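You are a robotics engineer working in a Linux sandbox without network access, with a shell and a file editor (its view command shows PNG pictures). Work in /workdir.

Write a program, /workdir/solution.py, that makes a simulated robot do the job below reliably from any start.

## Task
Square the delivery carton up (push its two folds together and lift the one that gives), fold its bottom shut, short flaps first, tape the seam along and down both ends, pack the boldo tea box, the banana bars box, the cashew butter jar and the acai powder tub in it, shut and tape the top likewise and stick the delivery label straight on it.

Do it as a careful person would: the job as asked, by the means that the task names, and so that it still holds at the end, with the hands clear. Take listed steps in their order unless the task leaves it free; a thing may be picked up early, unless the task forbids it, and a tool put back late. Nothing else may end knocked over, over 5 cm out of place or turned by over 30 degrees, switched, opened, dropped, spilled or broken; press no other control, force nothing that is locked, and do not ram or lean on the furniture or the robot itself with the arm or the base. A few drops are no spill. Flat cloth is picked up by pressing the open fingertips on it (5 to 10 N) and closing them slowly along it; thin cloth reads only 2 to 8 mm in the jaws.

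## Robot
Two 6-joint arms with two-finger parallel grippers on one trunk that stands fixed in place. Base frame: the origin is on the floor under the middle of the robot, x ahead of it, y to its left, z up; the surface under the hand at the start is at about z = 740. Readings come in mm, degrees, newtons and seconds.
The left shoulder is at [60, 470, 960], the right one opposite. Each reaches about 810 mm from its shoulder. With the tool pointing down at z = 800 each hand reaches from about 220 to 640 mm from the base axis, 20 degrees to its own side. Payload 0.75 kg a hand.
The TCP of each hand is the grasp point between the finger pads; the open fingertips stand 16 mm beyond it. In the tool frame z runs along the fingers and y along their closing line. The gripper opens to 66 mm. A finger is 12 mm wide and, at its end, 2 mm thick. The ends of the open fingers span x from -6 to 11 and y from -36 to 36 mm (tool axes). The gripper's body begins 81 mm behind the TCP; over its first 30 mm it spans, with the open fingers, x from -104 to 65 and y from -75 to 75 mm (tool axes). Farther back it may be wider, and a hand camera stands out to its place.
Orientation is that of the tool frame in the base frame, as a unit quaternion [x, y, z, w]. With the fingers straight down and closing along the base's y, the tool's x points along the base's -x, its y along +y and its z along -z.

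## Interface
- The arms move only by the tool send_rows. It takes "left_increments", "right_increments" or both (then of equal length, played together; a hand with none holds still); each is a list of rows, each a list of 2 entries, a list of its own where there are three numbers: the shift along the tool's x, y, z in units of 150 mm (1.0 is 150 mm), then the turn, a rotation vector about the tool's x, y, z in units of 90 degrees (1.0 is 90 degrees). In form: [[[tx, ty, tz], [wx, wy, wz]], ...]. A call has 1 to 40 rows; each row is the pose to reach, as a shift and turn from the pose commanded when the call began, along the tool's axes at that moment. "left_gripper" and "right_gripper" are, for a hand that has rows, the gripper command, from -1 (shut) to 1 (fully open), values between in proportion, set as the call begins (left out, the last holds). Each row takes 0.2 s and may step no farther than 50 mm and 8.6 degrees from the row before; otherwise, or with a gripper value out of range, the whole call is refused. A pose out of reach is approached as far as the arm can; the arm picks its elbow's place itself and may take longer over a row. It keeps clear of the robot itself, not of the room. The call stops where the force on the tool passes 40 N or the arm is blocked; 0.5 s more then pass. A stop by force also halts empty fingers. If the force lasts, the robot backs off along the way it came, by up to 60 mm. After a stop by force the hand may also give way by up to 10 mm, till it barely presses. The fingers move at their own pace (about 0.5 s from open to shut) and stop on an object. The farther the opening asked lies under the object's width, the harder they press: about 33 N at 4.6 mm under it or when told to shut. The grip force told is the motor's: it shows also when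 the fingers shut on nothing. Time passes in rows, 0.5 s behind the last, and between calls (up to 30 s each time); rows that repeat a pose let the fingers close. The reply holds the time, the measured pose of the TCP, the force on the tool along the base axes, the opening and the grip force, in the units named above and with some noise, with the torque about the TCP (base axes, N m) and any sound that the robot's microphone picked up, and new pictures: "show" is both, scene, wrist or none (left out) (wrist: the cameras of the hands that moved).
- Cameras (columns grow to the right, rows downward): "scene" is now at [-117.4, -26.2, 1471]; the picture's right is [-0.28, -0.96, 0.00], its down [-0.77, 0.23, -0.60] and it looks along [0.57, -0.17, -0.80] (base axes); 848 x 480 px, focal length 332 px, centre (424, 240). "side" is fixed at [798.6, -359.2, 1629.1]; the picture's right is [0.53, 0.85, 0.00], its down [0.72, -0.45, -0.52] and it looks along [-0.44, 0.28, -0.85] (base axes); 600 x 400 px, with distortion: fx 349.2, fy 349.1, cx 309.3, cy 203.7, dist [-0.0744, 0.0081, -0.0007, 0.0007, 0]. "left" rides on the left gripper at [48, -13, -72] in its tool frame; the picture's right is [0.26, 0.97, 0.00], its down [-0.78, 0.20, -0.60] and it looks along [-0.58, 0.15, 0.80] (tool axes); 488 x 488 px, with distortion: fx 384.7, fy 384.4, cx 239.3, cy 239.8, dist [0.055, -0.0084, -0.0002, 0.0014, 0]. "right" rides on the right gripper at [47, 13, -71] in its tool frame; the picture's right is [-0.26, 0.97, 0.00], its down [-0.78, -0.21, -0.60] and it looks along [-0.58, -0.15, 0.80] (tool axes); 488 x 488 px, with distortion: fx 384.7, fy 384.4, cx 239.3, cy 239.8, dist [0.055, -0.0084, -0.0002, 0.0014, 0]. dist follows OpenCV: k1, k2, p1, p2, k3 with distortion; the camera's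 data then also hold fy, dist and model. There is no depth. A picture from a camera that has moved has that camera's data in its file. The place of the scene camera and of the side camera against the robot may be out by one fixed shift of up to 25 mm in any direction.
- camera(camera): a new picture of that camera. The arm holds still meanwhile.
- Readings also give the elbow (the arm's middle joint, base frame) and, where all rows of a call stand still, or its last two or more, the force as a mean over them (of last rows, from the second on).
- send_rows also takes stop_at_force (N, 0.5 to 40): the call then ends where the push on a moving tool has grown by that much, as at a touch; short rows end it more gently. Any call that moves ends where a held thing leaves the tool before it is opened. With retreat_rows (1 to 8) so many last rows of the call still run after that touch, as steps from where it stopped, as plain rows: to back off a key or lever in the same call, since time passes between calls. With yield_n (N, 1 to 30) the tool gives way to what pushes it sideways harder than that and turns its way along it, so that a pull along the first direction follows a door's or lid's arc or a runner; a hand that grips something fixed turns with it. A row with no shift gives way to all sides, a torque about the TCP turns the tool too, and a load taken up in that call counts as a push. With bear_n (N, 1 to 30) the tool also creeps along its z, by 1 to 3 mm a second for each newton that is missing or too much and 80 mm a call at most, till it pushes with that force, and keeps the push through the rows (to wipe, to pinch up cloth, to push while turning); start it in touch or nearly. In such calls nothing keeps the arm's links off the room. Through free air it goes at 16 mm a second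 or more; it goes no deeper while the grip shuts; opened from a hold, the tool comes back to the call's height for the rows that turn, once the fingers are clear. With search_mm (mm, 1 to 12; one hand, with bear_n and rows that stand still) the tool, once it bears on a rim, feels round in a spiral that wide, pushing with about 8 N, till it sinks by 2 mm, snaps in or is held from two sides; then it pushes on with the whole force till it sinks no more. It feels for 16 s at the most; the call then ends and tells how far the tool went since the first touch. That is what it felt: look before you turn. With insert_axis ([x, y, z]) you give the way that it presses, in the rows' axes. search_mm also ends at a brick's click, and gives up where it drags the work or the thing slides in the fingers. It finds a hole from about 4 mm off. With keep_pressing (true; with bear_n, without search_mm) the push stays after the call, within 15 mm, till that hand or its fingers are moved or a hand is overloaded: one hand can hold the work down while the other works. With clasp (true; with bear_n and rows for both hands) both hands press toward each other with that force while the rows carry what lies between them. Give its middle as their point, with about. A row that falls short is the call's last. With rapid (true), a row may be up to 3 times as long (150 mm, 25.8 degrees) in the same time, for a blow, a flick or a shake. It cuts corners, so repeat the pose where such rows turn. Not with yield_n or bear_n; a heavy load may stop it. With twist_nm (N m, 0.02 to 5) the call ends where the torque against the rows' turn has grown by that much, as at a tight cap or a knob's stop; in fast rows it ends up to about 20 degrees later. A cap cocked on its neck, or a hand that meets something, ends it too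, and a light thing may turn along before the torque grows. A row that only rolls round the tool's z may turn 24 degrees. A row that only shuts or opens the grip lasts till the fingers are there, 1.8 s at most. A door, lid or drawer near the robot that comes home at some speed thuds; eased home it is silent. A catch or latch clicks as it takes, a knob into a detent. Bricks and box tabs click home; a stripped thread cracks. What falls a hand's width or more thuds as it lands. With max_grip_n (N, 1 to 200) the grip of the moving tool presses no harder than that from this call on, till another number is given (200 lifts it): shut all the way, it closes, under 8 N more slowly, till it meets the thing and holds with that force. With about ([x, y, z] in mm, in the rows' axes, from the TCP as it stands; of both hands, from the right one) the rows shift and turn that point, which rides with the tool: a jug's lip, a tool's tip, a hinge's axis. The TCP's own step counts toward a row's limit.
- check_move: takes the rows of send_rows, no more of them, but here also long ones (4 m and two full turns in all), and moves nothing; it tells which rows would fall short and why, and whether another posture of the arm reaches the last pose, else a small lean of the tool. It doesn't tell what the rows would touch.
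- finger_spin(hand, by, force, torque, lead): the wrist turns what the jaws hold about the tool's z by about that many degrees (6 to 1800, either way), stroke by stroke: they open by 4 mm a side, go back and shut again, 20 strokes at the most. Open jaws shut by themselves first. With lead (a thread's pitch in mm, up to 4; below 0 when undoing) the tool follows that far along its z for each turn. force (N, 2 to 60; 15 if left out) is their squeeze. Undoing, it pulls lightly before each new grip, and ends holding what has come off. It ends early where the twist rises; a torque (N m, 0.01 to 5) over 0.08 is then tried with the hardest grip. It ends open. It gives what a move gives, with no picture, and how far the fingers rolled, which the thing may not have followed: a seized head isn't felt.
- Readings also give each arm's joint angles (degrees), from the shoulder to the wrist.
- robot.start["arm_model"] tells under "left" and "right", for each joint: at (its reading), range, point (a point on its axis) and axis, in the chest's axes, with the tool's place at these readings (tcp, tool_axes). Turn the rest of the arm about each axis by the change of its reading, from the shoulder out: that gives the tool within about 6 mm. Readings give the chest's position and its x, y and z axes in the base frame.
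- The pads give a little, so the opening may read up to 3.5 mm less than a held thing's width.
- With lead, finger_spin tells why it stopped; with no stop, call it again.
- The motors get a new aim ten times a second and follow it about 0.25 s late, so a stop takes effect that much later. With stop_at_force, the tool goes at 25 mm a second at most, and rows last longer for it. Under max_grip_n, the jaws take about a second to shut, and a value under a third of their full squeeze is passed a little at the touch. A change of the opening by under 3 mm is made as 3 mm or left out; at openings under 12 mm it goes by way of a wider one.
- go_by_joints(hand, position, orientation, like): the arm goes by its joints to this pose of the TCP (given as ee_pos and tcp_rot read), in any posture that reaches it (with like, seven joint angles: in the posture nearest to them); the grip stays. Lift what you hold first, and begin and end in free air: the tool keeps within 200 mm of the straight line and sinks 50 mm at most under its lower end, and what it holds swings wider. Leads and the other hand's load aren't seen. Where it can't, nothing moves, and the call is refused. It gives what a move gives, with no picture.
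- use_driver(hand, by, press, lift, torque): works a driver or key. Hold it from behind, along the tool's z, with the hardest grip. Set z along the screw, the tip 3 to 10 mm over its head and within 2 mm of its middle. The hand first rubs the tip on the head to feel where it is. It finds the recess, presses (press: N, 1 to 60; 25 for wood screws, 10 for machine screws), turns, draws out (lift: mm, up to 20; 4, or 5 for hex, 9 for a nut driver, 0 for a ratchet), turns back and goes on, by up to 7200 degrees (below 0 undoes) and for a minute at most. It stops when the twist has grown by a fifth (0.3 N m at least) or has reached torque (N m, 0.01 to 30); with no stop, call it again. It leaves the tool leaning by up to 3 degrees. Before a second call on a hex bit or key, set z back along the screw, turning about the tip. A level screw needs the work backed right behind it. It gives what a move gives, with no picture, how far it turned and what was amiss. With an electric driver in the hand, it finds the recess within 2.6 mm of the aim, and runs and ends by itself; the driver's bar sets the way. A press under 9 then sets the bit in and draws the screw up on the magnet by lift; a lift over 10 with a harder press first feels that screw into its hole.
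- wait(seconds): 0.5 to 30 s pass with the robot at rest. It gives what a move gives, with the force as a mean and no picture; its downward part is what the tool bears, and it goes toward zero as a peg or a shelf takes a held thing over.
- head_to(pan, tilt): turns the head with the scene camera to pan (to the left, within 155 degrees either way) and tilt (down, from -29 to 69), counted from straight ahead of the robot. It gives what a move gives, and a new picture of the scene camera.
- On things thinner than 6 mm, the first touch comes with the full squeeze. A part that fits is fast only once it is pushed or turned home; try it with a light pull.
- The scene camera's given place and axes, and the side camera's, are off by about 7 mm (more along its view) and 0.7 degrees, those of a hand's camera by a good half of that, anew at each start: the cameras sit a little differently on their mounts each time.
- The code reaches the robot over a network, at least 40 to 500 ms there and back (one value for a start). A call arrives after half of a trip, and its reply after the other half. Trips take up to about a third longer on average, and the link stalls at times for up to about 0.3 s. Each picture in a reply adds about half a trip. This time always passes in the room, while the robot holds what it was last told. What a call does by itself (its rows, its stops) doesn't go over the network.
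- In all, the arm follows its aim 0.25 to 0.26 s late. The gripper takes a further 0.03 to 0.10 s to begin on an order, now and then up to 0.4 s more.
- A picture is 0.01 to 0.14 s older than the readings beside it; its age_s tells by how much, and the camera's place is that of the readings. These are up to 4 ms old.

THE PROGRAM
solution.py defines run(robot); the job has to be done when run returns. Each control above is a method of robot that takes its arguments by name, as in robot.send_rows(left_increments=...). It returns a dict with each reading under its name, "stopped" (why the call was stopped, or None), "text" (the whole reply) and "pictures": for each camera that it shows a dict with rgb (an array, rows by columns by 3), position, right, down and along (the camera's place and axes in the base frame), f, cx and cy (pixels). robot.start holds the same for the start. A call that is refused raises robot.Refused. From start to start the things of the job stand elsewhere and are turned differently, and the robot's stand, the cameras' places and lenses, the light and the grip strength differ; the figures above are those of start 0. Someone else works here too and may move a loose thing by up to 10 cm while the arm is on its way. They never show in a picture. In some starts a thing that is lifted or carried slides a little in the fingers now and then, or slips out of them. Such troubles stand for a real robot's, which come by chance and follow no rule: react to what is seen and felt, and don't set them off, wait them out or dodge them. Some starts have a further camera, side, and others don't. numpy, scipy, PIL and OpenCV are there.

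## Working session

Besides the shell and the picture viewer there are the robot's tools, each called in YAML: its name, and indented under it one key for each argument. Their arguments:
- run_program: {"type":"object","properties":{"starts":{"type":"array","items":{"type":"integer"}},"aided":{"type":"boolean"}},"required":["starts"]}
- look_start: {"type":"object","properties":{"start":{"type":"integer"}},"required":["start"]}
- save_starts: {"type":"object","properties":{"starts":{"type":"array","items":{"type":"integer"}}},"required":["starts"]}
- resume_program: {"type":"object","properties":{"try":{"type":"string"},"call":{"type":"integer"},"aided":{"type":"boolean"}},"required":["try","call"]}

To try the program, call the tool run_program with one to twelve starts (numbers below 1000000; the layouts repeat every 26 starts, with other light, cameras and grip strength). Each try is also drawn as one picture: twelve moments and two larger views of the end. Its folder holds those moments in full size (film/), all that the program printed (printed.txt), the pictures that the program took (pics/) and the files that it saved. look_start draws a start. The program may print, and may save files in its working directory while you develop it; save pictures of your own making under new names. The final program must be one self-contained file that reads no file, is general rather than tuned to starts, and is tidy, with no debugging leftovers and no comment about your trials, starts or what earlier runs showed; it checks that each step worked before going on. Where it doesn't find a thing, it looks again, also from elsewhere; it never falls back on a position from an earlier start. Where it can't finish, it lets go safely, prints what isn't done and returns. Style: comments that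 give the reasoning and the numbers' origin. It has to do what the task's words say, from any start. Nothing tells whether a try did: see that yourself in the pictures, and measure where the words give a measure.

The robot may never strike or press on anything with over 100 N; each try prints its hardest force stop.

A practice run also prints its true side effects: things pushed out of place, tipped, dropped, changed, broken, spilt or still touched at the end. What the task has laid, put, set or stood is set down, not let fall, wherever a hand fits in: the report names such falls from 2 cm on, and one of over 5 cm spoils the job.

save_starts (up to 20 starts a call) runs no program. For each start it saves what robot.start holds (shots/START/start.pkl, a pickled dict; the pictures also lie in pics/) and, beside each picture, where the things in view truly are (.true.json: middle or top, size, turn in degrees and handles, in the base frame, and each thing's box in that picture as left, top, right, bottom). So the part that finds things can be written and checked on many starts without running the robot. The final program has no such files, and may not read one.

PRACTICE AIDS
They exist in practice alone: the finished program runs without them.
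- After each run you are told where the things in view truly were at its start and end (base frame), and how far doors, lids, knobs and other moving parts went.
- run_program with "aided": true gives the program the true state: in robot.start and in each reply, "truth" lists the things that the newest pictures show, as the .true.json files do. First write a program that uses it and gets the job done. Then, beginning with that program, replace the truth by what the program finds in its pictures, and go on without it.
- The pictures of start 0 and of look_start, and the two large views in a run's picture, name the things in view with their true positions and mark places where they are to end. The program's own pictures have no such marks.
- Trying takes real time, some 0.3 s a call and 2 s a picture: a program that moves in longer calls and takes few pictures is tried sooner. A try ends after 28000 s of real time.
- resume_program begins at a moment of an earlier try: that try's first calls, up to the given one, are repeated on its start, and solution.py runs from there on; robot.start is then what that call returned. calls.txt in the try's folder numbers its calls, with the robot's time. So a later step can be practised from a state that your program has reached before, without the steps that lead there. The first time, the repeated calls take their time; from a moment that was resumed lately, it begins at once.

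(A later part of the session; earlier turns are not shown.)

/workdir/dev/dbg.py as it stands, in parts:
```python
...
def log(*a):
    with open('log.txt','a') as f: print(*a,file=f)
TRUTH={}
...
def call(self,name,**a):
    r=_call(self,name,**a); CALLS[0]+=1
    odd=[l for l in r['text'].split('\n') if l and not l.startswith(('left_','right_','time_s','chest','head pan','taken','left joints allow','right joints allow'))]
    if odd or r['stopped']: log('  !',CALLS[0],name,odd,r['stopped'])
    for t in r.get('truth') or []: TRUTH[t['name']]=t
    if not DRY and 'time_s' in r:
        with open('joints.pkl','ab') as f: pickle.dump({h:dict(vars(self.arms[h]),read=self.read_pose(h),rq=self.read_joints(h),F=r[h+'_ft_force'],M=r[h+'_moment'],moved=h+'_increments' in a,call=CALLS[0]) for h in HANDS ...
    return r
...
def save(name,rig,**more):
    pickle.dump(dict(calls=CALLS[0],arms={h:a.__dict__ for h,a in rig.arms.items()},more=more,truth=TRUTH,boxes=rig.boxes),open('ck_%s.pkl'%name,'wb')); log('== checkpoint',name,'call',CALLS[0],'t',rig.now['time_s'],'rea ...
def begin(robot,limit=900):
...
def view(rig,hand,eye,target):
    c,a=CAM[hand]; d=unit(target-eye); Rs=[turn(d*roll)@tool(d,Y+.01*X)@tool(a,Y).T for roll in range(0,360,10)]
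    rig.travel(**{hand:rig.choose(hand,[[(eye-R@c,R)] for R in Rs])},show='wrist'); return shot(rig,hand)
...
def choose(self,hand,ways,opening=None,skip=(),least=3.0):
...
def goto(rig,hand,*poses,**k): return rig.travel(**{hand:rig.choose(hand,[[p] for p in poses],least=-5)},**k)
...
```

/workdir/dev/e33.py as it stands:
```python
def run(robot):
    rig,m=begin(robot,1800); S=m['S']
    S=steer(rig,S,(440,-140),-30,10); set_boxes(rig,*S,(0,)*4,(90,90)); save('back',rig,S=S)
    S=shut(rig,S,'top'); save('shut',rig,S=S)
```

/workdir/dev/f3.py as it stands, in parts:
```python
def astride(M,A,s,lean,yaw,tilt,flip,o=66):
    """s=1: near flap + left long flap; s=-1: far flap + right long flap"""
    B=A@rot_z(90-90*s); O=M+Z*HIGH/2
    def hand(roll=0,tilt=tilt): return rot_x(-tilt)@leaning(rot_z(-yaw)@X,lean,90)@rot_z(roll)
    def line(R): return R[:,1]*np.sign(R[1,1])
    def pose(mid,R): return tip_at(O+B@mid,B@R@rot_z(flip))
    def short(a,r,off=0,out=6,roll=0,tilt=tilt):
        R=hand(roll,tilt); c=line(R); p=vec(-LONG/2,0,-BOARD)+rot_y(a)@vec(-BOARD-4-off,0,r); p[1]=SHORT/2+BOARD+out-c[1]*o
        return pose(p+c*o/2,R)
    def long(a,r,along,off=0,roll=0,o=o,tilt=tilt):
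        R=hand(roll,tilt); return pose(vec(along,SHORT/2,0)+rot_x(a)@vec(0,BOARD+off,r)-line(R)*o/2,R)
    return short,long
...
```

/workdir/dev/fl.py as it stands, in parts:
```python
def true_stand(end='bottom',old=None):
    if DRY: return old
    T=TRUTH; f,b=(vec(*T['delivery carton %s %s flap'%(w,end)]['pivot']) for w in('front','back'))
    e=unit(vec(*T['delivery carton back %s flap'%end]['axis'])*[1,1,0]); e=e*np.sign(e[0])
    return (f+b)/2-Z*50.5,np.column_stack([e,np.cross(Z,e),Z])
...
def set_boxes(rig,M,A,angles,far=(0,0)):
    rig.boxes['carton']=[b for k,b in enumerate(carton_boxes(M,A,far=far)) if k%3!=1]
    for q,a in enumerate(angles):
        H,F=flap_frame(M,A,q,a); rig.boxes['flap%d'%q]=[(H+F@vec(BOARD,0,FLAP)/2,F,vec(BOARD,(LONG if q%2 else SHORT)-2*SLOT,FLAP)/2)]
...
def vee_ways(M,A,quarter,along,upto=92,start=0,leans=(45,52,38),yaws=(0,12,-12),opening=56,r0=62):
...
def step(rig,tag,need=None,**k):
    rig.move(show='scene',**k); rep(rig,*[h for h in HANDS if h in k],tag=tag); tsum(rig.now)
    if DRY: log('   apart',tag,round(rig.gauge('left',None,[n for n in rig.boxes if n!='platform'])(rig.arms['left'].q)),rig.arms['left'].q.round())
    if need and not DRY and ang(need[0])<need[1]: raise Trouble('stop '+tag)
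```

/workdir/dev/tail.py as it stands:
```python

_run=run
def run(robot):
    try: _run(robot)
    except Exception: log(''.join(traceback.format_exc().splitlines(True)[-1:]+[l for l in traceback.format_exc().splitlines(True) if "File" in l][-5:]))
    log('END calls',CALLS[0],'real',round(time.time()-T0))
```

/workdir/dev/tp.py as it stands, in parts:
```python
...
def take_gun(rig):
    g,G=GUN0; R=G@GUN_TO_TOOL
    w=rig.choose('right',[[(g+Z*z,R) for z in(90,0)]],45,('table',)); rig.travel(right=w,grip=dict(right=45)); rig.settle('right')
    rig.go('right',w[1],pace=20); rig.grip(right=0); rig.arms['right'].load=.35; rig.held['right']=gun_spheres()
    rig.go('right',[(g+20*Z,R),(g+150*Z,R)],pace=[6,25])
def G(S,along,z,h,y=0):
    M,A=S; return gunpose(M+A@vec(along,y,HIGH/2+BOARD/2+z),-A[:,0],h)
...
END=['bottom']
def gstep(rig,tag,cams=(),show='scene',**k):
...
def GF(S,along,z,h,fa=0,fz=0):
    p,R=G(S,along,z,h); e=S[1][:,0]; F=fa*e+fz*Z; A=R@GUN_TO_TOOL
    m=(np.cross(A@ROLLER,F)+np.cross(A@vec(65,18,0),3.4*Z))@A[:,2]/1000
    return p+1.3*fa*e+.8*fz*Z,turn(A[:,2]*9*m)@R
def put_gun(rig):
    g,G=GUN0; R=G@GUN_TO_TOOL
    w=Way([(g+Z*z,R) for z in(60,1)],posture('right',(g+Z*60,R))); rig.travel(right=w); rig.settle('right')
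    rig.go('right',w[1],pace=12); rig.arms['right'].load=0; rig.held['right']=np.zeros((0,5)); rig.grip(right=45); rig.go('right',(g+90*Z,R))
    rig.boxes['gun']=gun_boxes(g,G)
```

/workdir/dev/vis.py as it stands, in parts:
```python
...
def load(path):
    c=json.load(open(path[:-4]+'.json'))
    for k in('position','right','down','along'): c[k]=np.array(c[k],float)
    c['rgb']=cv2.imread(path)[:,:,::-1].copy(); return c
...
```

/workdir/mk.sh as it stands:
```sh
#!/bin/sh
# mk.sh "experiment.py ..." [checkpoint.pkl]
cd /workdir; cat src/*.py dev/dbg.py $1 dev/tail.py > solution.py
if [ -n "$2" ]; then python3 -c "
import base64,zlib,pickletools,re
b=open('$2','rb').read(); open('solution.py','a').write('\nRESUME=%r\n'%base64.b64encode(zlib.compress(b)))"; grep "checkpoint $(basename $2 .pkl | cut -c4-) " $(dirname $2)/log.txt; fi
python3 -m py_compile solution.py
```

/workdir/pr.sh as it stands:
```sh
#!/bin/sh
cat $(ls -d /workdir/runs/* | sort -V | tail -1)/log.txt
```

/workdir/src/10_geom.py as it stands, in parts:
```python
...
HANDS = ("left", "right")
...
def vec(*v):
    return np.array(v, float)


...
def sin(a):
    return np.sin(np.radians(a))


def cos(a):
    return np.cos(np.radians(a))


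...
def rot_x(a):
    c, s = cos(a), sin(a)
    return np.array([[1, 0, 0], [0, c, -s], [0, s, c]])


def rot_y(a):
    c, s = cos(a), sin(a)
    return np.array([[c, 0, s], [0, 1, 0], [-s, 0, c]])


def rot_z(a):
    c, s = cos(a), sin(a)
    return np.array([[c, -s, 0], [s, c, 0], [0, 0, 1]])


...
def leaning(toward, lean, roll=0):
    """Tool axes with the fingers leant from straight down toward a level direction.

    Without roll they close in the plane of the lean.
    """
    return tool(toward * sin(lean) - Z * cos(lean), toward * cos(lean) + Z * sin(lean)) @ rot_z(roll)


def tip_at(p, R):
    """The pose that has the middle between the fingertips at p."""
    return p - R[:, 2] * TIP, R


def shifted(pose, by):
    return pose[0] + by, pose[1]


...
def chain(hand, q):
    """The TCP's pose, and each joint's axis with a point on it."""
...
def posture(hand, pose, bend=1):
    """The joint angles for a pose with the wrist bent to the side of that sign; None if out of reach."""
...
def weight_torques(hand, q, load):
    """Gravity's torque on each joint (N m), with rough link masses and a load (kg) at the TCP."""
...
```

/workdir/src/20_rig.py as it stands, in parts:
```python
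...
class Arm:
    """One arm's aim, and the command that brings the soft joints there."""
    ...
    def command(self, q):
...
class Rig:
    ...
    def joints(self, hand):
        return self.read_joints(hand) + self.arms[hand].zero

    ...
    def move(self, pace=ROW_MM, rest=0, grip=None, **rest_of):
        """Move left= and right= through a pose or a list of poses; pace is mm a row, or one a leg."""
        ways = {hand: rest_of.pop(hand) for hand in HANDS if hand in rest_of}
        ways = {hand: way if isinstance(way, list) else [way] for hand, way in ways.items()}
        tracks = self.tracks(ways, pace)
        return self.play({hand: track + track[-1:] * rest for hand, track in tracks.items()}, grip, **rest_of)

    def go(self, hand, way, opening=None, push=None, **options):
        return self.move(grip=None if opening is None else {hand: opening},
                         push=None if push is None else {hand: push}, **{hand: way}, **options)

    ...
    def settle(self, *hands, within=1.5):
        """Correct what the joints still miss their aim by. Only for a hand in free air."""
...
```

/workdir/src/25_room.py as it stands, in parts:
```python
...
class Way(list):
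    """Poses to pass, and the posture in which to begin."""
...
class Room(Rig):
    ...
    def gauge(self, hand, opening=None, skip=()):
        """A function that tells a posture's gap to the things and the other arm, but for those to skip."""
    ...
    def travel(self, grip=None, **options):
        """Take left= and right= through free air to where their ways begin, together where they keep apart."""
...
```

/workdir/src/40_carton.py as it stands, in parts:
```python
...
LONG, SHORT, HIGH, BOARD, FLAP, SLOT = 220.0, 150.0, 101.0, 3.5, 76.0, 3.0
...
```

```bash
cd /workdir && ./pr.sh | sed 's/ C\[.*W=/ W=/; s/ B:[^ ]*//' | cut -c1-170 | tail -n +10
```

```text
  b L #217 t473 miss [-3,-3,9] F [-15,20,20] o 66.0
  b R #217 t473 miss [16,-23,7] F [5,-8,19] o 66.0
  TRUE  in[420, -145, 748] y-39 W=90 T:l78,r19,f0,b0 
  c L #218 t475 miss [4,7,-10] F [0,-1,-7] o 66.0
  c R #218 t475 miss [13,-22,1] F [-5,-12,11] o 66.0
  TRUE  in[420, -133, 748] y-42 W=90 T:l96,r19,f2,b0 
  d L #219 t477 miss [8,11,-6] F [-9,28,14] o 65.9
  d R #219 t477 miss [23,-36,1] F [-4,-19,10] o 66.0
  TRUE  in[429, -148, 748] y-41 W=90 T:l95,r19,f2,b0 
  e L #220 t478 miss [20,18,-7] F [-9,32,13] o 66.0
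  e R #220 t478 miss [26,-42,0] F [-3,-21,9] o 66.0
  TRUE  W=92 T:l94,r20,f2,b0 
  e13 L #221 t479 miss [19,17,-6] F [-3,20,8] o 66.0
  e13 R #221 t479 miss [27,-42,0] F [1,-18,12] o 66.0
  TRUE  in[431, -161, 748] y-38 W=92 T:l94,r20,f1,b0 
  e18 L #222 t480 miss [19,16,-6] F [-2,27,9] o 66.0
  e18 R #222 t480 miss [27,-43,0] F [-10,-26,10] o 66.0
  TRUE  in[431, -161, 748] y-38 W=92 T:l93,r20,f1,b0 
  ! 223 send_rows ['stops so far: 1', 'stopped in row 1 (right hand): the arm was blocked (hand on something outside); the commanded pose is now the measured one'] stoppe
<run_path>.Trouble: a move was stopped: stopped in row 1 (right hand): the arm was blocked (hand on something outside); the commanded pose is now the measured one
  File "solution.py", line 837, in shut
  File "solution.py", line 758, in step
  File "solution.py", line 347, in move
  File "solution.py", line 309, in play
  File "solution.py", line 279, in lose_track

END calls 223 real 100
```

```bash
cd /workdir && ./pr.sh | sed 's/ C\[.*W=/ W=/; s/ B:[^ ]*//' | cut -c1-170 | head -10; cat > dev/stiff.py <<'E'
import pickle,sys
exec(''.join(open('/workdir/src/'+f).read() for f in('10_geom.py','20_rig.py')))
np.set_printoptions(precision=2,suppress=True,linewidth=170)
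D=[]
for run in sys.argv[1:]:
    f=open(run+'/joints.pkl','rb')
    while True:
        try: D.append(pickle.load(f))
        except EOFError: break
E=[];T=[];W=[]
for d in D:
    for h in HANDS:
        a=d[h]
        if a['q'] is None: continue
        arm=Arm(h); arm.__dict__.update(a); c=arm.command(a['q'])
        q=posture(h,a['read'],a['rq'][4])
        if q is None or np.abs(c-q).max()>12: continue
        (p,R),ax,pt=chain(h,q); t=(np.cross(p-pt,a['F'])*ax).sum(1)/1000+ax@vec(*a['M'])
        E.append(c-q);T.append(t);W.append(weight_torques(h,q,a['load']))
E,T,W=map(np.array,(E,T,W)); E,T,W=E[:-2],T[:-2],W[:-2]
for j in range(6):
    A=np.c_[T[:,j],W[:,j]]; x=np.linalg.lstsq(A,E[:,j],rcond=None)[0]; print(j+1,x,'res',(E[:,j]-A@x).std().round(2),'range',E[:,j].min().round(1),E[:,j].max().round(1))
E
python3 dev/stiff.py runs/064_start0
```

```text
RESYNC left
  steer R #209 t455 miss [-6,-5,-8] F [-8,-8,-1] o 2.4
  TRUE  in[435, -149, 750] y-30 W=90 T:l0,r0,f0,b0 
  let R #211 t458 miss [-5,-3,-9] F [2,0,-6] o 36.4
  TRUE  in[435, -149, 748] y-30 W=90 T:l0,r0,f0,b0 
== checkpoint back call 211 t 458.2 real 33
  a L #216 t471 miss [2,2,0] F [-7,9,3] o 66.0
  a R #216 t471 miss [1,-5,-1] F [17,3,-2] o 66.0
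  TRUE  in[433, -146, 748] y-34 W=90 T:l31,r15,f0,b0 
  b L #217 t473 miss [-3,-3,9] F [-15,20,20] o 66.0
1 [-0.76  0.  ] res 0.38 range -1.0 7.3
2 [-0.26 -0.17] res 0.56 range -2.7 1.2
3 [-0.14 -0.3 ] res 0.29 range -2.3 -0.0
4 [-0.6   9.34] res 0.57 range -0.5 2.4
5 [-0.22 -1.67] res 0.41 range -1.8 0.8
6 [-7.66  0.  ] res 1.08 range -4.0 0.4
```

```bash
cd /workdir
python3 - <<'E'
s=open('dev/f3.py').read()
s=s[:s.index('def astride')]+'''def left_ways(M,A):
    O=M+Z*HIGH/2; ways=[]
    for lean,yaw,flip in itertools.product((55,48,62),(15,25,5),(0,180)):
        def at(p,side,roll=0,tilt=0):
            R=rot_x(-tilt)@leaning(rot_z(-yaw)@X,lean,90); c=np.sign(R[1,1])*(R@rot_z(roll))[:,1]
            return tip_at(O+A@(p-side*c*33),A@R@rot_z(roll+flip))
        y=SHORT/2+BOARD+7-66*cos(yaw)
        def short(a,r,off=0,roll=0,tilt=0,dy=0): return at(vec(-LONG/2,y+dy,-BOARD)+rot_y(a)@vec(-BOARD-4-off,0,r),-1,roll,tilt)
        def long(a,r,along,roll,off=3): return at(vec(along,SHORT/2,0)+rot_x(a)@vec(0,BOARD+off,r),1,roll)
        ways.append(short_way(short)+[short(92,46,0,r) for r in(30,45,60,72,84)]+[long(45,62,-20,55),long(55,60,-30,25),long(72,58,-38,10),long(90,56,-40,0,4)]+[long(65,58,-45,0),long(35,60,-50,0,8),short(88,40,dy=3),short(100,38,tilt=9,dy=-4)])
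    return ways
def right_ways(M,A):
    O=M+Z*HIGH/2; ways=[]
    for tilt,lean in itertools.product((20,12,26),(8,0)):
        def short(a,r,off=0):
            return tip_at(O+A@(vec(LONG/2,14,-BOARD)+rot_y(-a)@vec(BOARD+2+off,0,r)),A@rot_x(tilt+10*cos(a))@leaning(X,lean*cos(a),180))
        ways.append(short_way(short)+[shifted(short(92,48),A@vec(0,-15,45)),shifted(short(92,48),A@vec(20,-50,110))])
    return ways
def short_way(short): return [short(0,56,25),short(0,56,10)]+[short(a,r) for a,r in((0,56),(15,56),(30,56),(48,54),(65,52),(80,50),(92,48))]
def shut(rig,S,end):
    M,A=S; e,n=A[:,0],A[:,1]; far=(90,90) if end=='top' else(0,0); set_boxes(rig,*S,(0,)*4,far); skip=('flap0','flap1','flap2','flap3','carton'); ways=[]
    near='left ' if end=='top' else 'right '
    L=rig.choose('left',left_ways(*S),66,skip+('right',))
    R=rig.choose('right',right_ways(*S),0,('flap0','left')); log('mount',A.T@-R[0][1][:,0])
    rig.travel(left=L,right=R,grip=dict(left=66,right=0)); rig.move(left=L[1],right=R[1],pace=20); rig.settle(*HANDS)
    step(rig,'a',(near+end,10),left=L[2:5],right=R[2:5],pace=10,push=dict(left=3*e,right=-3*e))
    step(rig,'a2',(near+end,50),left=L[5:7],right=R[5:7],pace=10,push=dict(left=3*e-5*Z,right=-3*e-5*Z))
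    step(rig,'b',(near+end,75),left=L[7:9],right=R[7:9],pace=10,push=dict(left=-10*Z,right=-10*Z))
    step(rig,'c',left=L[9:11],pace=10,push=dict(left=-10*Z-3*n))
    step(rig,'d',('front '+end,25),left=L[11:14],pace=10,push=dict(left=-13*Z-5*n))
    step(rig,'e',right=R[9:],pace=25)
    step(rig,'f',left=L[14:16],pace=10,push=dict(left=-7*Z-5*n))
    step(rig,'f2',('front '+end,75),left=L[16:18],pace=10,push=dict(left=-18*Z-1*n))
    step(rig,'g',left=L[18:],pace=15)
    S=true_stand(end,S); set_boxes(rig,*S,(85,40,85,0),far)
    R=rig.choose('right',vee_ways(*S,3,-60,90,r0=62,opening=52),52,('flap3','flap2','flap0','carton','left'))
    rig.travel(right=R,grip=dict(right=52))
    step(rig,'h',right=R[1:4],left=[L[-1]]*3,pace=10,push=dict(right=5*n,left=-4*n-10*Z))
    step(rig,'i',right=R[4:6],left=[L[-1]]*2,pace=10,push=dict(right=5*n-8*Z,left=-3*n-10*Z))
    step(rig,'j',right=R[6:],left=[L[-1]]*2,pace=10,push=dict(right=-18*Z))
    step(rig,'k',left=[shifted(L[-1],A@vec(-10,10,20)),shifted(L[-1],A@vec(-70,10,70))],pace=20)
    step(rig,'l',right=shifted(R[-1],-90*R[-1][1][:,2]),pace=20); S=true_stand(end,S); set_boxes(rig,*S,(85,45,85,45),far)
    return S
'''
open('dev/f3.py','w').write(s)
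E
./mk.sh "dev/fl.py dev/pk.py dev/f3.py dev/e33.py" runs/061_start0/ck_tub.pkl; ./dry.py | cut -c1-120
```

```text
== checkpoint tub call 204 t 448.8 real 438
  chose right [0] of 12 gap 13 [  26.    5.  104.   -0.   71. -124.]
   apart steer 139 [ 21.   5. 120.  57.  52.  75.]
   apart let 139 [ 21.   5. 120.  57.  52.  75.]
== checkpoint back call 210 t 12.8 real 0
  chose left [17] of 18 gap 65 [ 71.  26. 107.  75. -33. -53.]
  chose right [3] of 6 gap 6 [ 23.  35.  70.  15.  58. -43.]
mount [-0.   0.9  0.4]
   apart a 102 [ 67.  33.  96.  78. -28. -60.]
   apart a2 102 [ 65.  38.  91.  76. -27. -59.]
   apart b 89 [ 65.  42.  90.  71. -28. -54.]
   apart c 69 [  65.   41.   86.   80.  -27. -108.]
   apart d 37 [  67.   42.   81.   87.  -28. -155.]
   apart e 99 [  67.   42.   81.   87.  -28. -155.]
   apart f 92 [  68.   46.   74.   94.  -29. -102.]
   apart f2 83 [ 70.  50.  72.  92. -30. -75.]
   apart g 76 [ 64.  42.  93.  56. -27. -31.]
  chose right [2] of 18 gap 69 [ 26.  -2. 141.  78.  32. -23.]
   apart h 70 [ 64.  42.  93.  56. -27. -31.]
   apart i 58 [ 64.  42.  93.  56. -27. -31.]
   apart j 56 [ 64.  42.  93.  56. -27. -31.]
   apart k 75 [ 69.  24. 110.  64. -29. -37.]
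   apart l 75 [ 69.  24. 110.  64. -29. -37.]
== checkpoint shut call 230 t 55.6 real 1
END calls 230 real 1
```

```bash
cd /workdir && sed -i 's/leaning(X,lean\*cos(a),180)/leaning(X,lean*cos(a),0)/' dev/f3.py && ./mk.sh "dev/fl.py dev/pk.py dev/f3.py dev/e33.py" runs/061_start0/ck_tub.pkl; ./dry.py | cut -c1-120 | grep -v 'apart [^d]'
```

```text
== checkpoint tub call 204 t 448.8 real 438
  chose right [0] of 12 gap 13 [  26.    5.  104.   -0.   71. -124.]
== checkpoint back call 210 t 12.8 real 0
  chose left [17] of 18 gap 65 [ 71.  26. 107.  75. -33. -53.]
  chose right [2] of 6 gap 16 [ 26.  31.  76.   7.  50. 144.]
mount [ 0.  -0.9 -0.4]
   apart d 37 [  67.   42.   81.   87.  -28. -155.]
  chose right [9] of 18 gap 57 [ 23.   0. 144.  96.  37. 138.]
== checkpoint shut call 230 t 60.400000000000006 real 2
END calls 230 real 2
```

resume_program:
  try: "061_start0"
  call: 204
  aided: true

```text
start 0: the program ran to its end; ended at 484 s after 19 calls; force stops 0; side effects: ord carton left top is still touched; picture: runs/065_start0/film.png
truly, at the start (base frame, mm): boldo tea box middle [259.0, 185.0, 770.0], turned 67.0 degrees; delivery carton inside top [339.0, -188.0, 818.0], turned -92.0 degrees; banana bars box middle [415.0, 50.0, 761.0], turned -15.0 degrees; cashew butter jar middle [389.0, 217.0, 773.0], turned 52.0 degrees; acai powder tub middle [558.0, -55.0, 777.0], turned 93.0 degrees; delivery label middle [535.0, 95.0, 815.0], turned -87.0 degrees; label feeder middle [561.0, 96.0, 777.0], turned -87.0 degrees; delivery carton back wall middle [379.0, -339.0, 751.0], turned to 178.0 degrees (shut 90.0, open 0.0); delivery carton back top flap middle [467.0, -342.0, 751.0], turned to 0.0 degrees (shut 90.0,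 open 0.0); delivery carton back bottom flap middle [290.0, -336.0, 751.0], turned to 0.0 degrees (shut 90.0, open 0.0); delivery carton left bottom flap middle [300.0, -152.0, 748.0], turned to 0.0 degrees (shut 90.0, open 0.0); delivery carton left wall middle [385.0, -154.0, 748.0], turned to 2.0 degrees (shut 90.0, open 0.0); delivery carton front top flap middle [472.0, -193.0, 742.0], turned to 0.0 degrees (shut 90.0, open 0.0); delivery carton front bottom flap middle [295.0, -187.0, 742.0], turned to 0.0 degrees (shut 90.0, open 0.0); delivery carton left top flap middle [470.0, -157.0, 748.0], turned to 0.0 degrees (shut 90.0, open 0.0); leaflet middle [736.0, -259.0, 873.0], turned -87.0 degrees
truly, at the end (base frame, mm): delivery carton middle [444.0, -150.0, 792.0], turned -25.0 degrees; boldo tea box middle [356.0, -174.0, 777.0], turned 60.0 degrees; banana bars box middle [429.0, 297.0, 761.0], turned -15.0 degrees; cashew butter jar middle [389.0, 217.0, 773.0], turned 52.0 degrees; acai powder tub middle [420.0, -192.0, 781.0], turned 133.0 degrees; delivery label middle [535.0, 95.0, 815.0], turned -87.0 degrees; delivery carton left top flap middle [343.0, -188.0, 828.0], turned to 107.3 degrees (shut 90.0, open 0.0); delivery carton front top flap middle [441.0, -158.0, 880.0], turned to 12.3 degrees (shut 90.0, open 0.0); delivery carton left wall middle [310.0, -173.0, 792.0], turned to 90.1 degrees (shut 90.0, open 0.0); delivery carton left bottom flap middle [345.0, -189.0, 746.0], turned to 89.9 degrees (shut 90.0, open 0.0); delivery carton right top flap middle [479.0, -251.0, 847.0], turned to 77.7 degrees (shut 90.0, open 0.0); delivery carton front bottom flap middle [428.0, -185.0, 742.0], turned to 90.2 degrees (shut 90.0, open 0.0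); delivery carton back top flap middle [379.0, -289.0, 881.0], turned to 0.2 degrees (shut 90.0, open 0.0); delivery carton back bottom flap middle [395.0, -255.0, 742.0], turned to 90.2 degrees (shut 90.0, open 0.0); delivery carton back wall middle [379.0, -290.0, 792.0], turned to 89.9 degrees (shut 90.0, open 0.0); delivery carton right wall middle [513.0, -267.0, 792.0], turned to 90.1 degrees (shut 90.0, open 0.0)
truly, parts that move: delivery carton back wall turns from 90 (shut) to 0 (open) degrees: 178 at the start, 89.9 to 178 on the way, 89.9 at the end; delivery carton back top flap turns from 90 (shut) to 0 (open) degrees: 0 at the start, 0 to 0.6 on the way, 0.2 at the end; delivery carton back bottom flap turns from 90 (shut) to 0 (open) degrees: 0 at the start, 0 to 90.2 on the way, 90.2 at the end; delivery carton left bottom flap turns from 90 (shut) to 0 (open) degrees: 0 at the start, 0 to 89.9 on the way, 89.9 at the end; delivery carton left wall turns from 90 (shut) to 0 (open) degrees: 2 at the start, 2 to 90.1 on the way, 90.1 at the end; delivery carton front top flap turns from 90 (shut) to 0 (open) degrees: 0 at the start, -0.7 to 31.8 on the way, 12.3 at the end; delivery carton front bottom flap turns from 90 (shut) to 0 (open) degrees: 0 at the start, 0 to 90.2 on the way, 90.2 at the end; delivery carton left top flap turns from 90 (shut) to 0 (open) degrees: 0 at the start, 0 to 107.3 on the way, 107.3 at the end
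```

```bash
cd /workdir && ./pr.sh | sed 's/ C\[.*W=/ W=/; s/ B:[^ ]*//' | cut -c1-170 | tail -n +7
```

```text
mount [ 0.  -0.9 -0.4]
  a L #216 t471 miss [-6,-3,2] F [-6,10,5] o 66.0
  a R #216 t471 miss [5,-7,2] F [17,5,-1] o 0.0
  TRUE  in[435, -151, 748] y-31 W=90 T:l21,r20,f0,b0 
  a2 L #217 t473 miss [-5,-5,4] F [-5,7,8] o 66.0
  a2 R #217 t473 miss [3,-4,0] F [0,-4,3] o 0.0
  TRUE  in[435, -151, 748] y-31 W=90 T:l58,r57,f0,b0 
  b L #218 t474 miss [1,2,-6] F [-1,6,7] o 66.0
  b R #218 t474 miss [-2,-1,-5] F [-7,-4,4] o 0.0
  TRUE  in[435, -151, 748] y-31 W=90 T:l99,r91,f0,b0 
  c L #219 t476 miss [1,4,-4] F [-1,6,3] o 66.0
  TRUE  in[435, -155, 748] y-32 W=90 T:l96,r93,f10,b0 
  d L #220 t478 miss [7,8,-7] F [-2,14,11] o 65.7
  TRUE  in[435, -164, 748] y-31 W=90 T:l94,r93,f31,b0 
  e R #221 t480 miss [0,0,-4] F [1,0,-5] o 0.0
  TRUE  in[421, -173, 748] y-34 W=90 T:l93,r84,f30,b0 
  f L #222 t482 miss [-16,-8,-6] F [-3,10,5] o 65.9
  TRUE  W=90 T:l84,r77,f12,b0 
  f2 L #223 t484 miss [-3,4,-17] F [-2,9,8] o 65.9
  TRUE  W=90 T:l107,r77,f12,b0 
<run_path>.Trouble: stop f2
  File "solution.py", line 856, in run
  File "solution.py", line 852, in run
  File "solution.py", line 838, in shut
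  File "solution.py", line 760, in step

END calls 223 real 108
```

```bash
cd /workdir && python3 - <<'E'
s=open('dev/f3.py').read()
s=s.replace("""        ways.append(short_way(short)+[shifted(short(92,48),A@vec(0,-15,45)),shifted(short(92,48),A@vec(20,-50,110))])""",
"""        hold=lambda y,t,z=0:tip_at(O+A@vec(LONG/2-48,y,z),A@rot_x(t)@leaning(X,0,0))
        ways.append(short_way(short)+[hold(-10,14),hold(-18,5),hold(-18,5,50),hold(-25,15,110)])""")
s=s.replace("""    step(rig,'c',left=L[9:11],pace=10,push=dict(left=-10*Z-3*n))""","""    step(rig,'b2',right=R[9:11],pace=10,push=dict(right=-8*Z))
    step(rig,'c',left=L[9:11],pace=10,push=dict(left=-7*Z-3*n))""")
s=s.replace("""    step(rig,'e',right=R[9:],pace=25)
""","").replace("left=-13*Z-5*n","left=-9*Z-5*n").replace("left=-10*Z,right=-10*Z","left=-7*Z,right=-8*Z")
s=s.replace("""    step(rig,'g',left=L[18:],pace=15)
""","""    step(rig,'g',left=L[18:],pace=15)
    step(rig,'g2',right=R[11:],pace=25)
""")
open('dev/f3.py','w').write(s)
E
./mk.sh "dev/fl.py dev/pk.py dev/f3.py dev/e33.py" runs/061_start0/ck_tub.pkl; ./dry.py | cut -c1-120 | grep -v 'apart [^df]'
```

```text
== checkpoint tub call 204 t 448.8 real 438
  chose right [0] of 12 gap 13 [  26.    5.  104.   -0.   71. -124.]
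== checkpoint back call 210 t 12.8 real 0
  chose left [17] of 18 gap 65 [ 71.  26. 107.  75. -33. -53.]
  chose right [2] of 6 gap 16 [ 26.  31.  76.   7.  50. 144.]
mount [ 0.  -0.9 -0.4]
   apart d 44 [  67.   42.   81.   87.  -28. -155.]
   apart f 59 [  68.   46.   74.   94.  -29. -102.]
   apart f2 79 [ 70.  50.  72.  92. -30. -75.]
  chose right [9] of 18 gap 57 [ 23.   0. 144.  96.  37. 138.]
== checkpoint shut call 231 t 62.0 real 1
END calls 231 real 1
```

resume_program:
  try: "061_start0"
  call: 204
  aided: true

```text
start 0: the program ran to its end; ended at 484 s after 19 calls; force stops 0; side effects: ord carton is still touched; ord carton left top is still touched; ord carton right top is still touched; picture: runs/066_start0/film.png
truly, at the start (base frame, mm): boldo tea box middle [259.0, 185.0, 770.0], turned 67.0 degrees; delivery carton inside top [339.0, -188.0, 818.0], turned -92.0 degrees; banana bars box middle [415.0, 50.0, 761.0], turned -15.0 degrees; cashew butter jar middle [389.0, 217.0, 773.0], turned 52.0 degrees; acai powder tub middle [558.0, -55.0, 777.0], turned 93.0 degrees; delivery label middle [535.0, 95.0, 815.0], turned -87.0 degrees; label feeder middle [561.0, 96.0, 777.0], turned -87.0 degrees; delivery carton back wall middle [379.0, -339.0, 751.0], turned to 178.0 degrees (shut 90.0, open 0.0); delivery carton back top flap middle [467.0, -342.0, 751.0], turned to 0.0 degrees (shut 90.0, open 0.0); delivery carton back bottom flap middle [290.0, -336.0, 751.0], turned to 0.0 degrees (shut 90.0, open 0.0); delivery carton left bottom flap middle [300.0, -152.0, 748.0], turned to 0.0 degrees (shut 90.0, open 0.0); delivery carton left wall middle [385.0, -154.0, 748.0], turned to 2.0 degrees (shut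 90.0, open 0.0); delivery carton front top flap middle [472.0, -193.0, 742.0], turned to 0.0 degrees (shut 90.0, open 0.0); delivery carton front bottom flap middle [295.0, -187.0, 742.0], turned to 0.0 degrees (shut 90.0, open 0.0); delivery carton left top flap middle [470.0, -157.0, 748.0], turned to 0.0 degrees (shut 90.0, open 0.0); leaflet middle [736.0, -259.0, 873.0], turned -87.0 degrees
truly, at the end (base frame, mm): delivery carton middle [462.0, -122.0, 792.0], turned -29.0 degrees; boldo tea box middle [373.0, -139.0, 777.0], turned 55.0 degrees; banana bars box middle [429.0, 297.0, 761.0], turned -15.0 degrees; cashew butter jar middle [389.0, 217.0, 773.0], turned 52.0 degrees; acai powder tub middle [435.0, -163.0, 781.0], turned 132.0 degrees; delivery label middle [535.0, 95.0, 815.0], turned -87.0 degrees; delivery carton right top flap middle [490.0, -225.0, 836.0], turned to 94.3 degrees (shut 90.0, open 0.0); delivery carton left top flap middle [360.0, -154.0, 829.0], turned to 104.9 degrees (shut 90.0, open 0.0); delivery carton front top flap middle [458.0, -130.0, 880.0], turned to 12.7 degrees (shut 90.0, open 0.0); delivery carton right wall middle [524.0, -243.0, 792.0], turned to 90.1 degrees (shut 90.0, open 0.0); delivery carton left wall middle [327.0, -137.0, 792.0], turned to 90.1 degrees (shut 90.0, open 0.0); delivery carton back top flap middle [389.0, -257.0, 881.0], turned to 0.2 degrees (shut 90.0, open 0.0); delivery carton left bottom flap middle [361.0, -155.0, 746.0], turned to 89.9 degrees (shut 90.0, open 0.0); delivery carton right bottom flap middle [490.0, -225.0, 746.0], turned to 89.8 degrees (shut 90.0, open 0.0); delivery carton front bottom flap middle [444.0, -156.0, 742.0], turned to 90.2 degrees (shut 90.0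, open 0.0); delivery carton back wall middle [389.0, -257.0, 792.0], turned to 89.9 degrees (shut 90.0, open 0.0)
truly, parts that move: delivery carton back wall turns from 90 (shut) to 0 (open) degrees: 178 at the start, 89.9 to 178 on the way, 89.9 at the end; delivery carton back top flap turns from 90 (shut) to 0 (open) degrees: 0 at the start, 0 to 0.5 on the way, 0.2 at the end; delivery carton back bottom flap turns from 90 (shut) to 0 (open) degrees: 0 at the start, 0 to 90.2 on the way, 90.2 at the end; delivery carton left bottom flap turns from 90 (shut) to 0 (open) degrees: 0 at the start, 0 to 89.9 on the way, 89.9 at the end; delivery carton left wall turns from 90 (shut) to 0 (open) degrees: 2 at the start, 2 to 90.1 on the way, 90.1 at the end; delivery carton front top flap turns from 90 (shut) to 0 (open) degrees: 0 at the start, -0.7 to 31.6 on the way, 12.7 at the end; delivery carton front bottom flap turns from 90 (shut) to 0 (open) degrees: 0 at the start, 0 to 90.2 on the way, 90.2 at the end; delivery carton left top flap turns from 90 (shut) to 0 (open) degrees: 0 at the start, 0 to 104.9 on the way, 104.9 at the end
```

```bash
cd /workdir && ./pr.sh | sed 's/ C\[.*W=/ W=/; s/ B:[^ ]*//' | cut -c1-170 | tail -n +14
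```

```text
  b L #218 t475 miss [-1,-1,0] F [-2,7,7] o 66.0
  b R #218 t475 miss [-2,-1,-5] F [-9,-5,3] o 0.0
  TRUE  in[436, -151, 748] y-31 W=90 T:l92,r92,f1,b0 
  b2 R #219 t476 miss [-4,2,-6] F [-7,-4,4] o 0.0
  TRUE  in[426, -165, 748] y-38 W=90 T:l94,r93,f1,b0 
  c L #220 t479 miss [-6,-3,2] F [-2,9,3] o 66.0
  TRUE  in[426, -168, 748] y-37 W=90 T:l88,r94,f9,b0 
  d L #221 t480 miss [1,4,-7] F [-3,12,6] o 65.6
  TRUE  in[426, -170, 748] y-36 W=90 T:l94,r94,f31,b0 
  f L #222 t483 miss [1,1,-4] F [0,11,6] o 66.0
  TRUE  W=90 T:l83,r94,f14,b0 
  f2 L #223 t484 miss [13,14,-17] F [0,12,8] o 66.0
  TRUE  W=90 T:l104,r94,f12,b0 
<run_path>.Trouble: stop f2
  File "solution.py", line 858, in run
  File "solution.py", line 854, in run
  File "solution.py", line 839, in shut
  File "solution.py", line 760, in step

END calls 223 real 111
```

```bash
cd /workdir && python3 - <<'E'
s=open('dev/f3.py').read()
s=s.replace("[hold(-10,14),hold(-18,5),hold(-18,5,50),hold(-25,15,110)])\n    return ways\n","""[hold(14,20,50),hold(0,20,100)])
    return ways
def brace_ways(M,A):
    O=M+Z*HIGH/2; ways=[]
    for tilt,flip in itertools.product((3,8),(0,180)):
        R=rot_x(tilt)@leaning(Y,0,flip)
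        def short(a,r,up=0,out=6): return tip_at(O+A@(vec(LONG/2,-SHORT/2-BOARD-out+33,up-BOARD-33*sin(tilt))+rot_y(-a)@vec(BOARD+3*cos(a),0,r)),A@R)
        ways.append([short(50,52,65),short(50,52,10),short(70,50),short(90,48),short(93,48,0,1)])
    return ways
""")
s=s.replace("""    step(rig,'b2',right=R[9:11],pace=10,push=dict(right=-8*Z))
""","""    rig.go('right',R[9:],pace=20); S=true_stand(end,S); set_boxes(rig,*S,(50,0,90,0),far)
    R=rig.choose('right',brace_ways(*S),66,('flap0','flap3','carton')); rig.travel(right=R,grip=dict(right=66))
    step(rig,'b2',right=R[1:],pace=[20,10,10,10],push=dict(right=-8*Z))
""").replace("right=R[11:]","right=R[::-1]")
open('dev/f3.py','w').write(s)
E
./mk.sh "dev/fl.py dev/pk.py dev/f3.py dev/e33.py" runs/061_start0/ck_tub.pkl; ./dry.py | cut -c1-120 | grep -v 'apart [^df]'
```

```text
== checkpoint tub call 204 t 448.8 real 438
  chose right [0] of 12 gap 13 [  26.    5.  104.   -0.   71. -124.]
== checkpoint back call 210 t 12.8 real 0
  chose left [17] of 18 gap 65 [ 71.  26. 107.  75. -33. -53.]
  chose right [2] of 6 gap 16 [ 26.  31.  76.   7.  50. 144.]
mount [ 0.  -0.9 -0.4]
  chose right [0] of 4 gap 54 [30. 25. 75.  2. 78. 60.]
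   apart d 65 [  67.   42.   81.   87.  -28. -155.]
   apart f 72 [  68.   46.   74.   94.  -29. -102.]
   apart f2 82 [ 70.  50.  72.  92. -30. -75.]
  chose right [9] of 18 gap 57 [ 23.   0. 144.  96.  37. 138.]
== checkpoint shut call 233 t 71.0 real 2
END calls 233 real 2
```

resume_program:
  try: "061_start0"
  call: 204
  aided: true

```text
start 0: the program ran to its end; ended at 508 s after 29 calls; force stops 0; side effects: none; picture: runs/067_start0/film.png
truly, at the start (base frame, mm): boldo tea box middle [259.0, 185.0, 770.0], turned 67.0 degrees; delivery carton inside top [339.0, -188.0, 818.0], turned -92.0 degrees; banana bars box middle [415.0, 50.0, 761.0], turned -15.0 degrees; cashew butter jar middle [389.0, 217.0, 773.0], turned 52.0 degrees; acai powder tub middle [558.0, -55.0, 777.0], turned 93.0 degrees; delivery label middle [535.0, 95.0, 815.0], turned -87.0 degrees; label feeder middle [561.0, 96.0, 777.0], turned -87.0 degrees; delivery carton back wall middle [379.0, -339.0, 751.0], turned to 178.0 degrees (shut 90.0, open 0.0); delivery carton back top flap middle [467.0, -342.0, 751.0], turned to 0.0 degrees (shut 90.0, open 0.0); delivery carton back bottom flap middle [290.0, -336.0, 751.0], turned to 0.0 degrees (shut 90.0, open 0.0); delivery carton left bottom flap middle [300.0, -152.0, 748.0], turned to 0.0 degrees (shut 90.0, open 0.0); delivery carton left wall middle [385.0, -154.0, 748.0], turned to 2.0 degrees (shut 90.0, open 0.0); delivery carton front top flap middle [472.0, -193.0, 742.0], turned to 0.0 degrees (shut 90.0, open 0.0); delivery carton front bottom flap middle [295.0, -187.0, 742.0], turned to 0.0 degrees (shut 90.0, open 0.0); delivery carton left top flap middle [470.0, -157.0, 748.0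], turned to 0.0 degrees (shut 90.0, open 0.0); leaflet middle [736.0, -259.0, 873.0], turned -87.0 degrees
truly, at the end (base frame, mm): delivery carton middle [470.0, -89.0, 792.0], turned -28.0 degrees; boldo tea box middle [382.0, -109.0, 777.0], turned 56.0 degrees; banana bars box middle [429.0, 297.0, 761.0], turned -15.0 degrees; cashew butter jar middle [389.0, 217.0, 773.0], turned 52.0 degrees; acai powder tub middle [444.0, -130.0, 781.0], turned 133.0 degrees; delivery label middle [535.0, 95.0, 815.0], turned -87.0 degrees; delivery carton back top flap middle [412.0, -200.0, 869.0], turned to 47.6 degrees (shut 90.0, open 0.0); delivery carton back wall middle [399.0, -225.0, 792.0], turned to 89.8 degrees (shut 90.0, open 0.0); delivery carton left top flap middle [369.0, -123.0, 841.0], turned to 86.9 degrees (shut 90.0, open 0.0); delivery carton left wall middle [335.0, -105.0, 792.0], turned to 90.2 degrees (shut 90.0, open 0.0); delivery carton front top flap middle [458.0, -112.0, 871.0], turned to 43.4 degrees (shut 90.0, open 0.0); delivery carton back bottom flap middle [416.0, -191.0, 742.0], turned to 90.1 degrees (shut 90.0, open 0.0); delivery carton right top flap middle [500.0, -191.0, 841.0], turned to 86.5 degrees (shut 90.0, open 0.0); delivery carton left bottom flap middle [369.0, -123.0, 745.0], turned to 89.8 degrees (shut 90.0, open 0.0); delivery carton front bottom flap middle [453.0, -123.0, 742.0], turned to 90.1 degrees (shut 90.0, open 0.0); delivery carton right wall middle [534.0, -209.0, 792.0], turned to 90.2 degrees (shut 90.0, open 0.0)
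truly, parts that move: delivery carton back wall turns from 90 (shut) to 0 (open) degrees: 178 at the start, 89.8 to 178 on the way, 89.8 at the end; delivery carton back top flap turns from 90 (shut) to 0 (open) degrees: 0 at the start, 0 to 90.3 on the way, 47.6 at the end; delivery carton back bottom flap turns from 90 (shut) to 0 (open) degrees: 0 at the start, 0 to 90.2 on the way, 90.1 at the end; delivery carton left bottom flap turns from 90 (shut) to 0 (open) degrees: 0 at the start, 0 to 89.9 on the way, 89.8 at the end; delivery carton left wall turns from 90 (shut) to 0 (open) degrees: 2 at the start, 2 to 90.2 on the way, 90.2 at the end; delivery carton front top flap turns from 90 (shut) to 0 (open) degrees: 0 at the start, -0.7 to 90.4 on the way, 43.4 at the end; delivery carton front bottom flap turns from 90 (shut) to 0 (open) degrees: 0 at the start, 0 to 90.2 on the way, 90.1 at the end; delivery carton left top flap turns from 90 (shut) to 0 (open) degrees: 0 at the start, 0 to 108.7 on the way, 86.9 at the end
```

```bash
cd /workdir && ./pr.sh | sed 's/ C\[.*W=/ W=/; s/ B:[^ ]*//' | cut -c1-170 | tail -n +14
```

```text
  b L #218 t474 miss [0,-3,2] F [-2,3,7] o 66.0
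  b R #218 t474 miss [-2,-2,-6] F [-10,-6,3] o 0.0
  TRUE  in[438, -155, 748] y-31 W=90 T:l90,r92,f1,b0 
  b2 R #221 t482 miss [-6,-6,-9] F [-9,-7,7] o 65.6
  TRUE  in[438, -155, 748] y-31 W=90 T:l92,r102,f1,b1 
  c L #222 t484 miss [2,3,-4] F [-2,10,1] o 66.0
  TRUE  in[438, -155, 748] y-31 W=90 T:l96,r101,f12,b2 
  d L #223 t486 miss [5,6,-7] F [-4,14,7] o 65.8
  TRUE  in[438, -156, 748] y-31 W=90 T:l94,r101,f40,b2 
  f L #224 t489 miss [9,2,5] F [1,9,9] o 66.0
  TRUE  in[438, -156, 748] y-31 W=90 T:l85,r101,f41,b2 
  f2 L #225 t490 miss [-4,-2,-2] F [-2,7,14] o 65.9
  TRUE  in[438, -156, 748] y-31 W=90 T:l91,r101,f90,b1 
  g L #226 t494 miss [1,-1,5] F [-1,0,6] o 66.0
  TRUE  in[438, -156, 748] y-31 W=90 T:l92,r101,f43,b2 
  g2 R #227 t496 miss [-5,-2,-8] F [2,1,-6] o 66.0
  TRUE  in[438, -156, 748] y-31 W=90 T:l93,r86,f43,b1 
  h L #229 t501 miss [1,1,-3] F [3,-2,7] o 65.8
  h R #229 t501 miss [-3,-4,-7] F [-8,-10,5] o 51.6
  TRUE  in[442, -152, 748] y-29 W=90 T:l108,r86,f43,b24 
  i L #230 t503 miss [0,1,-4] F [6,-8,6] o 66.0
  i R #230 t503 miss [-1,1,-2] F [3,0,12] o 53.4
  TRUE  in[442, -152, 748] y-29 W=90 T:l108,r87,f43,b55 
  j L #231 t504 miss [0,1,-2] F [4,-3,2] o 66.0
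  j R #231 t504 miss [-2,1,-4] F [4,4,14] o 53.8
  TRUE  in[442, -152, 748] y-29 W=90 T:l106,r90,f43,b90 
  k L #232 t506 miss [-1,1,0] F [4,-9,-6] o 66.0
  TRUE  in[442, -152, 748] y-29 W=90 T:l90,r90,f43,b90 
  l R #233 t508 miss [-5,-1,-8] F [7,5,-4] o 52.0
  TRUE  W=90 T:l86,r86,f43,b47 
== checkpoint shut call 233 t 507.7 real 177
END calls 233 real 177
```

```bash
cd /workdir
cat > dev/t2.py <<'E'
FL=('flap0','flap1','flap2','flap3','carton')
def tape(rig,S,end):
    END[0]=end; E=LONG/2+BOARD; e,n=S[1][:,0],S[1][:,1]; far=(90,90) if end=='top' else(0,0)
    Lp=lambda al,z,y,l,b=0:tip_at(S[0]+Z*(HIGH/2+BOARD/2+4+z)+e*al+n*b,leaning(rot_z(-y)@e,l,90))
    take_gun(rig)
    L=rig.choose('left',[[Lp(-25,75,y,l),Lp(-25,55,y,l),Lp(-25,0,y,l),Lp(-100,0,y,l),Lp(-100,35,y,l),Lp(-50,60,60,l,130)] for y in(15,25) for l in(52,58,45)],66,FL)
    rig.travel(left=L,grip=dict(left=66)); rig.go('left',L[1]); rig.settle('left')
    step(rig,'hold',('front '+end,80),left=L[2],pace=10,push=dict(left=-26*Z))
    S=true_stand(end,S); set_boxes(rig,*S,(90,)*4,far); e,n=S[1][:,0],S[1][:,1]; f=4.8
    w=Way([G(S,E+28,-55,93)],posture('right',G(S,E+28,-55,93),-1)); rig.travel(right=w); rig.settle('right')
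    def gs(tag,**k):
        gstep(rig,tag,**k)
        if DRY: log(tag,round(rig.gauge('right',22,FL)(rig.arms['right'].q)),rig.arms['right'].q.round())
    gs('wall',right=[GF(S,E+13,-58,93),GF(S,E+13,-58,91,-f)],pace=8)
    gs('up',right=GF(S,E+13,-5,91,-f),pace=8)
    gs('edge',right=[GF(S,E+13*cos(a),13*sin(a),91,-f*cos(a),-f*sin(a)) for a in(0,30,60,90)],pace=5)
    gs('top',right=GF(S,50,13,95,0,-8),pace=10)
    gs('slide',right=GF(S,-20,13,95,0,-8),left=L[3],pace=10,push=dict(left=-16*Z))
    gs('top',right=GF(S,-75,13,95,0,-10),pace=10)
    rig.go('left',L[4:],pace=[15,40]); f=5.5; H=34
    gs('top',right=[GF(S,a,13,np.interp(a,(-100,-60),(H+4,95)),-1,-f) for a in np.linspace(-60,-100,7)],pace=25)
    L=rig.choose('left',[[Lp(-a,z,y,l,b) for z in(30,0)] for b in(15,28) for a in(25,10,0) for y in(50,60,70) for l in(45,52,58)],66,FL)
    rig.travel(left=L); step(rig,'brace',left=L[1],pace=10,push=dict(left=-24*Z))
    gs('edge',right=[GF(S,-E,13,H+3,-1,-4),GF(S,-E-12,11,H+2,-1),GF(S,-E-18,0,H),GF(S,-E-16,-8,H,0,-1)],pace=6)
    gs('press',right=GF(S,-E-13,-9,H,f,-1),pace=6)
    gs('down',right=GF(S,-E-13,-55,H,f,-1),pace=6)
    for h,d in((50,0),(58,0),(66,0),(66,12),(80,15)):
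        b=vec(9.5*-cos(h)+30.5*sin(h),9.5*sin(h)+30.5*cos(h))
        gs('cut%d'%h,right=GF(S,-E-b[0],-55-d,h,3),pace=6)
        if 'snap' in rig.now['text']: break
    gs('away',right=[GF(S,-E-50,-55,h),GF(S,-E-50,60,h)],pace=15)
    rig.go('left',[L[0],shifted(L[0],150*n+80*Z)]); put_gun(rig)
    return S
E
cat > dev/e34.py <<'E'
def run(robot):
    rig,m=begin(robot,1800); S=m['S']; rig.boxes.pop('gun')
    S=tape(rig,S,'top'); save('taped',rig,S=S)
    if DRY: return
    c=vec(*TRUTH['delivery label']['centre'])
    view(rig,'left',c+vec(-150,60,130),c)
    view(rig,'left',c+vec(-190,90,20),c)
    view(rig,'right',vec(520,-280,1000),vec(700,-260,840))
E
./mk.sh "dev/fl.py dev/tp.py dev/t2.py dev/e34.py" runs/067_start0/ck_shut.pkl; ./dry.py | cut -c1-120
```

```text
== checkpoint shut call 233 t 507.7 real 177
  chose right [0] of 1 gap 126 [-22.  18. 106.   0.  56. 145.]
  gaps left 12 of 6 [-inf -inf -inf -inf -inf -inf -inf -inf]
[array([  66.,   46.,   57.,  -36.,   32., -134.]), array([  66.,   47.,   59.,  -38.,   30., -131.]), array([  66.,   5
sol.Trouble: the left hand has no room or reach for its next move
  File "solution.py", line 842, in run
  File "solution.py", line 833, in run
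  File "solution.py", line 803, in tape
  File "solution.py", line 670, in choose
  File "solution.py", line 468, in choose

END calls 237 real 0
```

```bash
cd /workdir && python3 - <<'E'
s=open('dev/t2.py').read()
s=s.replace(",Lp(-50,60,60,l,130)] for y in(15,25) for l in(52,58,45)]","] for y in(15,25,5) for l in(52,58,45)]")
s=s.replace("rig.go('left',L[4:],pace=[15,40]);","rig.go('left',L[4],pace=15); goto(rig,'left',Lp(-50,60,60,45,130));")
open('dev/t2.py','w').write(s)
E
./mk.sh "dev/fl.py dev/tp.py dev/t2.py dev/e34.py" runs/067_start0/ck_shut.pkl; ./dry.py | cut -c1-120
```

```text
== checkpoint shut call 233 t 507.7 real 177
  chose right [0] of 1 gap 126 [-22.  18. 106.   0.  56. 145.]
  chose left [2] of 9 gap 27 [  65.   50.   46.  -23.   44. -146.]
   apart hold 86 [  65.   54.   52.  -29.   34. -139.]
wall -3 [  9.  32. 102. -63. -65.  48.]
up -3 [  9.  26. 101. -67. -62.  56.]
edge -9 [  9.  23. 102. -67. -61.  48.]
top 37 [ 14.  18. 112. -61. -60.  43.]
slide 69 [ 22.  11. 123. -51. -57.  35.]
top 20 [ 30.   6. 131. -41. -55.  27.]
  chose left [0] of 1 gap 72 [  41.   37.   73. -134.  -45.  -72.]
top 79 [ 72.   8. 141.  10. -59. -52.]
  chose left [41] of 54 gap 23 [  48.   52.   58. -117.  -37.  -81.]
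   apart brace 26 [  48.   55.   58. -113.  -35.  -86.]
edge 39 [ 80.  14. 140.  19. -66. -65.]
press 23 [ 78.  14. 141.  16. -66. -70.]
down -2 [ 78.  25. 140.  15. -75. -67.]
cut50 18 [ 70.  16. 142.   8. -69. -49.]
cut58 9 [ 66.  13. 142.   3. -66. -40.]
cut66 3 [ 61.  12. 142.  -2. -64. -29.]
cut66 2 [ 61.  14. 142.  -2. -67. -29.]
cut80 -7 [ 51.  14. 141. -12. -66. -11.]
away 42 [ 57. -10. 135. -10. -36.  -3.]
== checkpoint taped call 272 t 90.60000000000001 real 1
END calls 272 real 1
```

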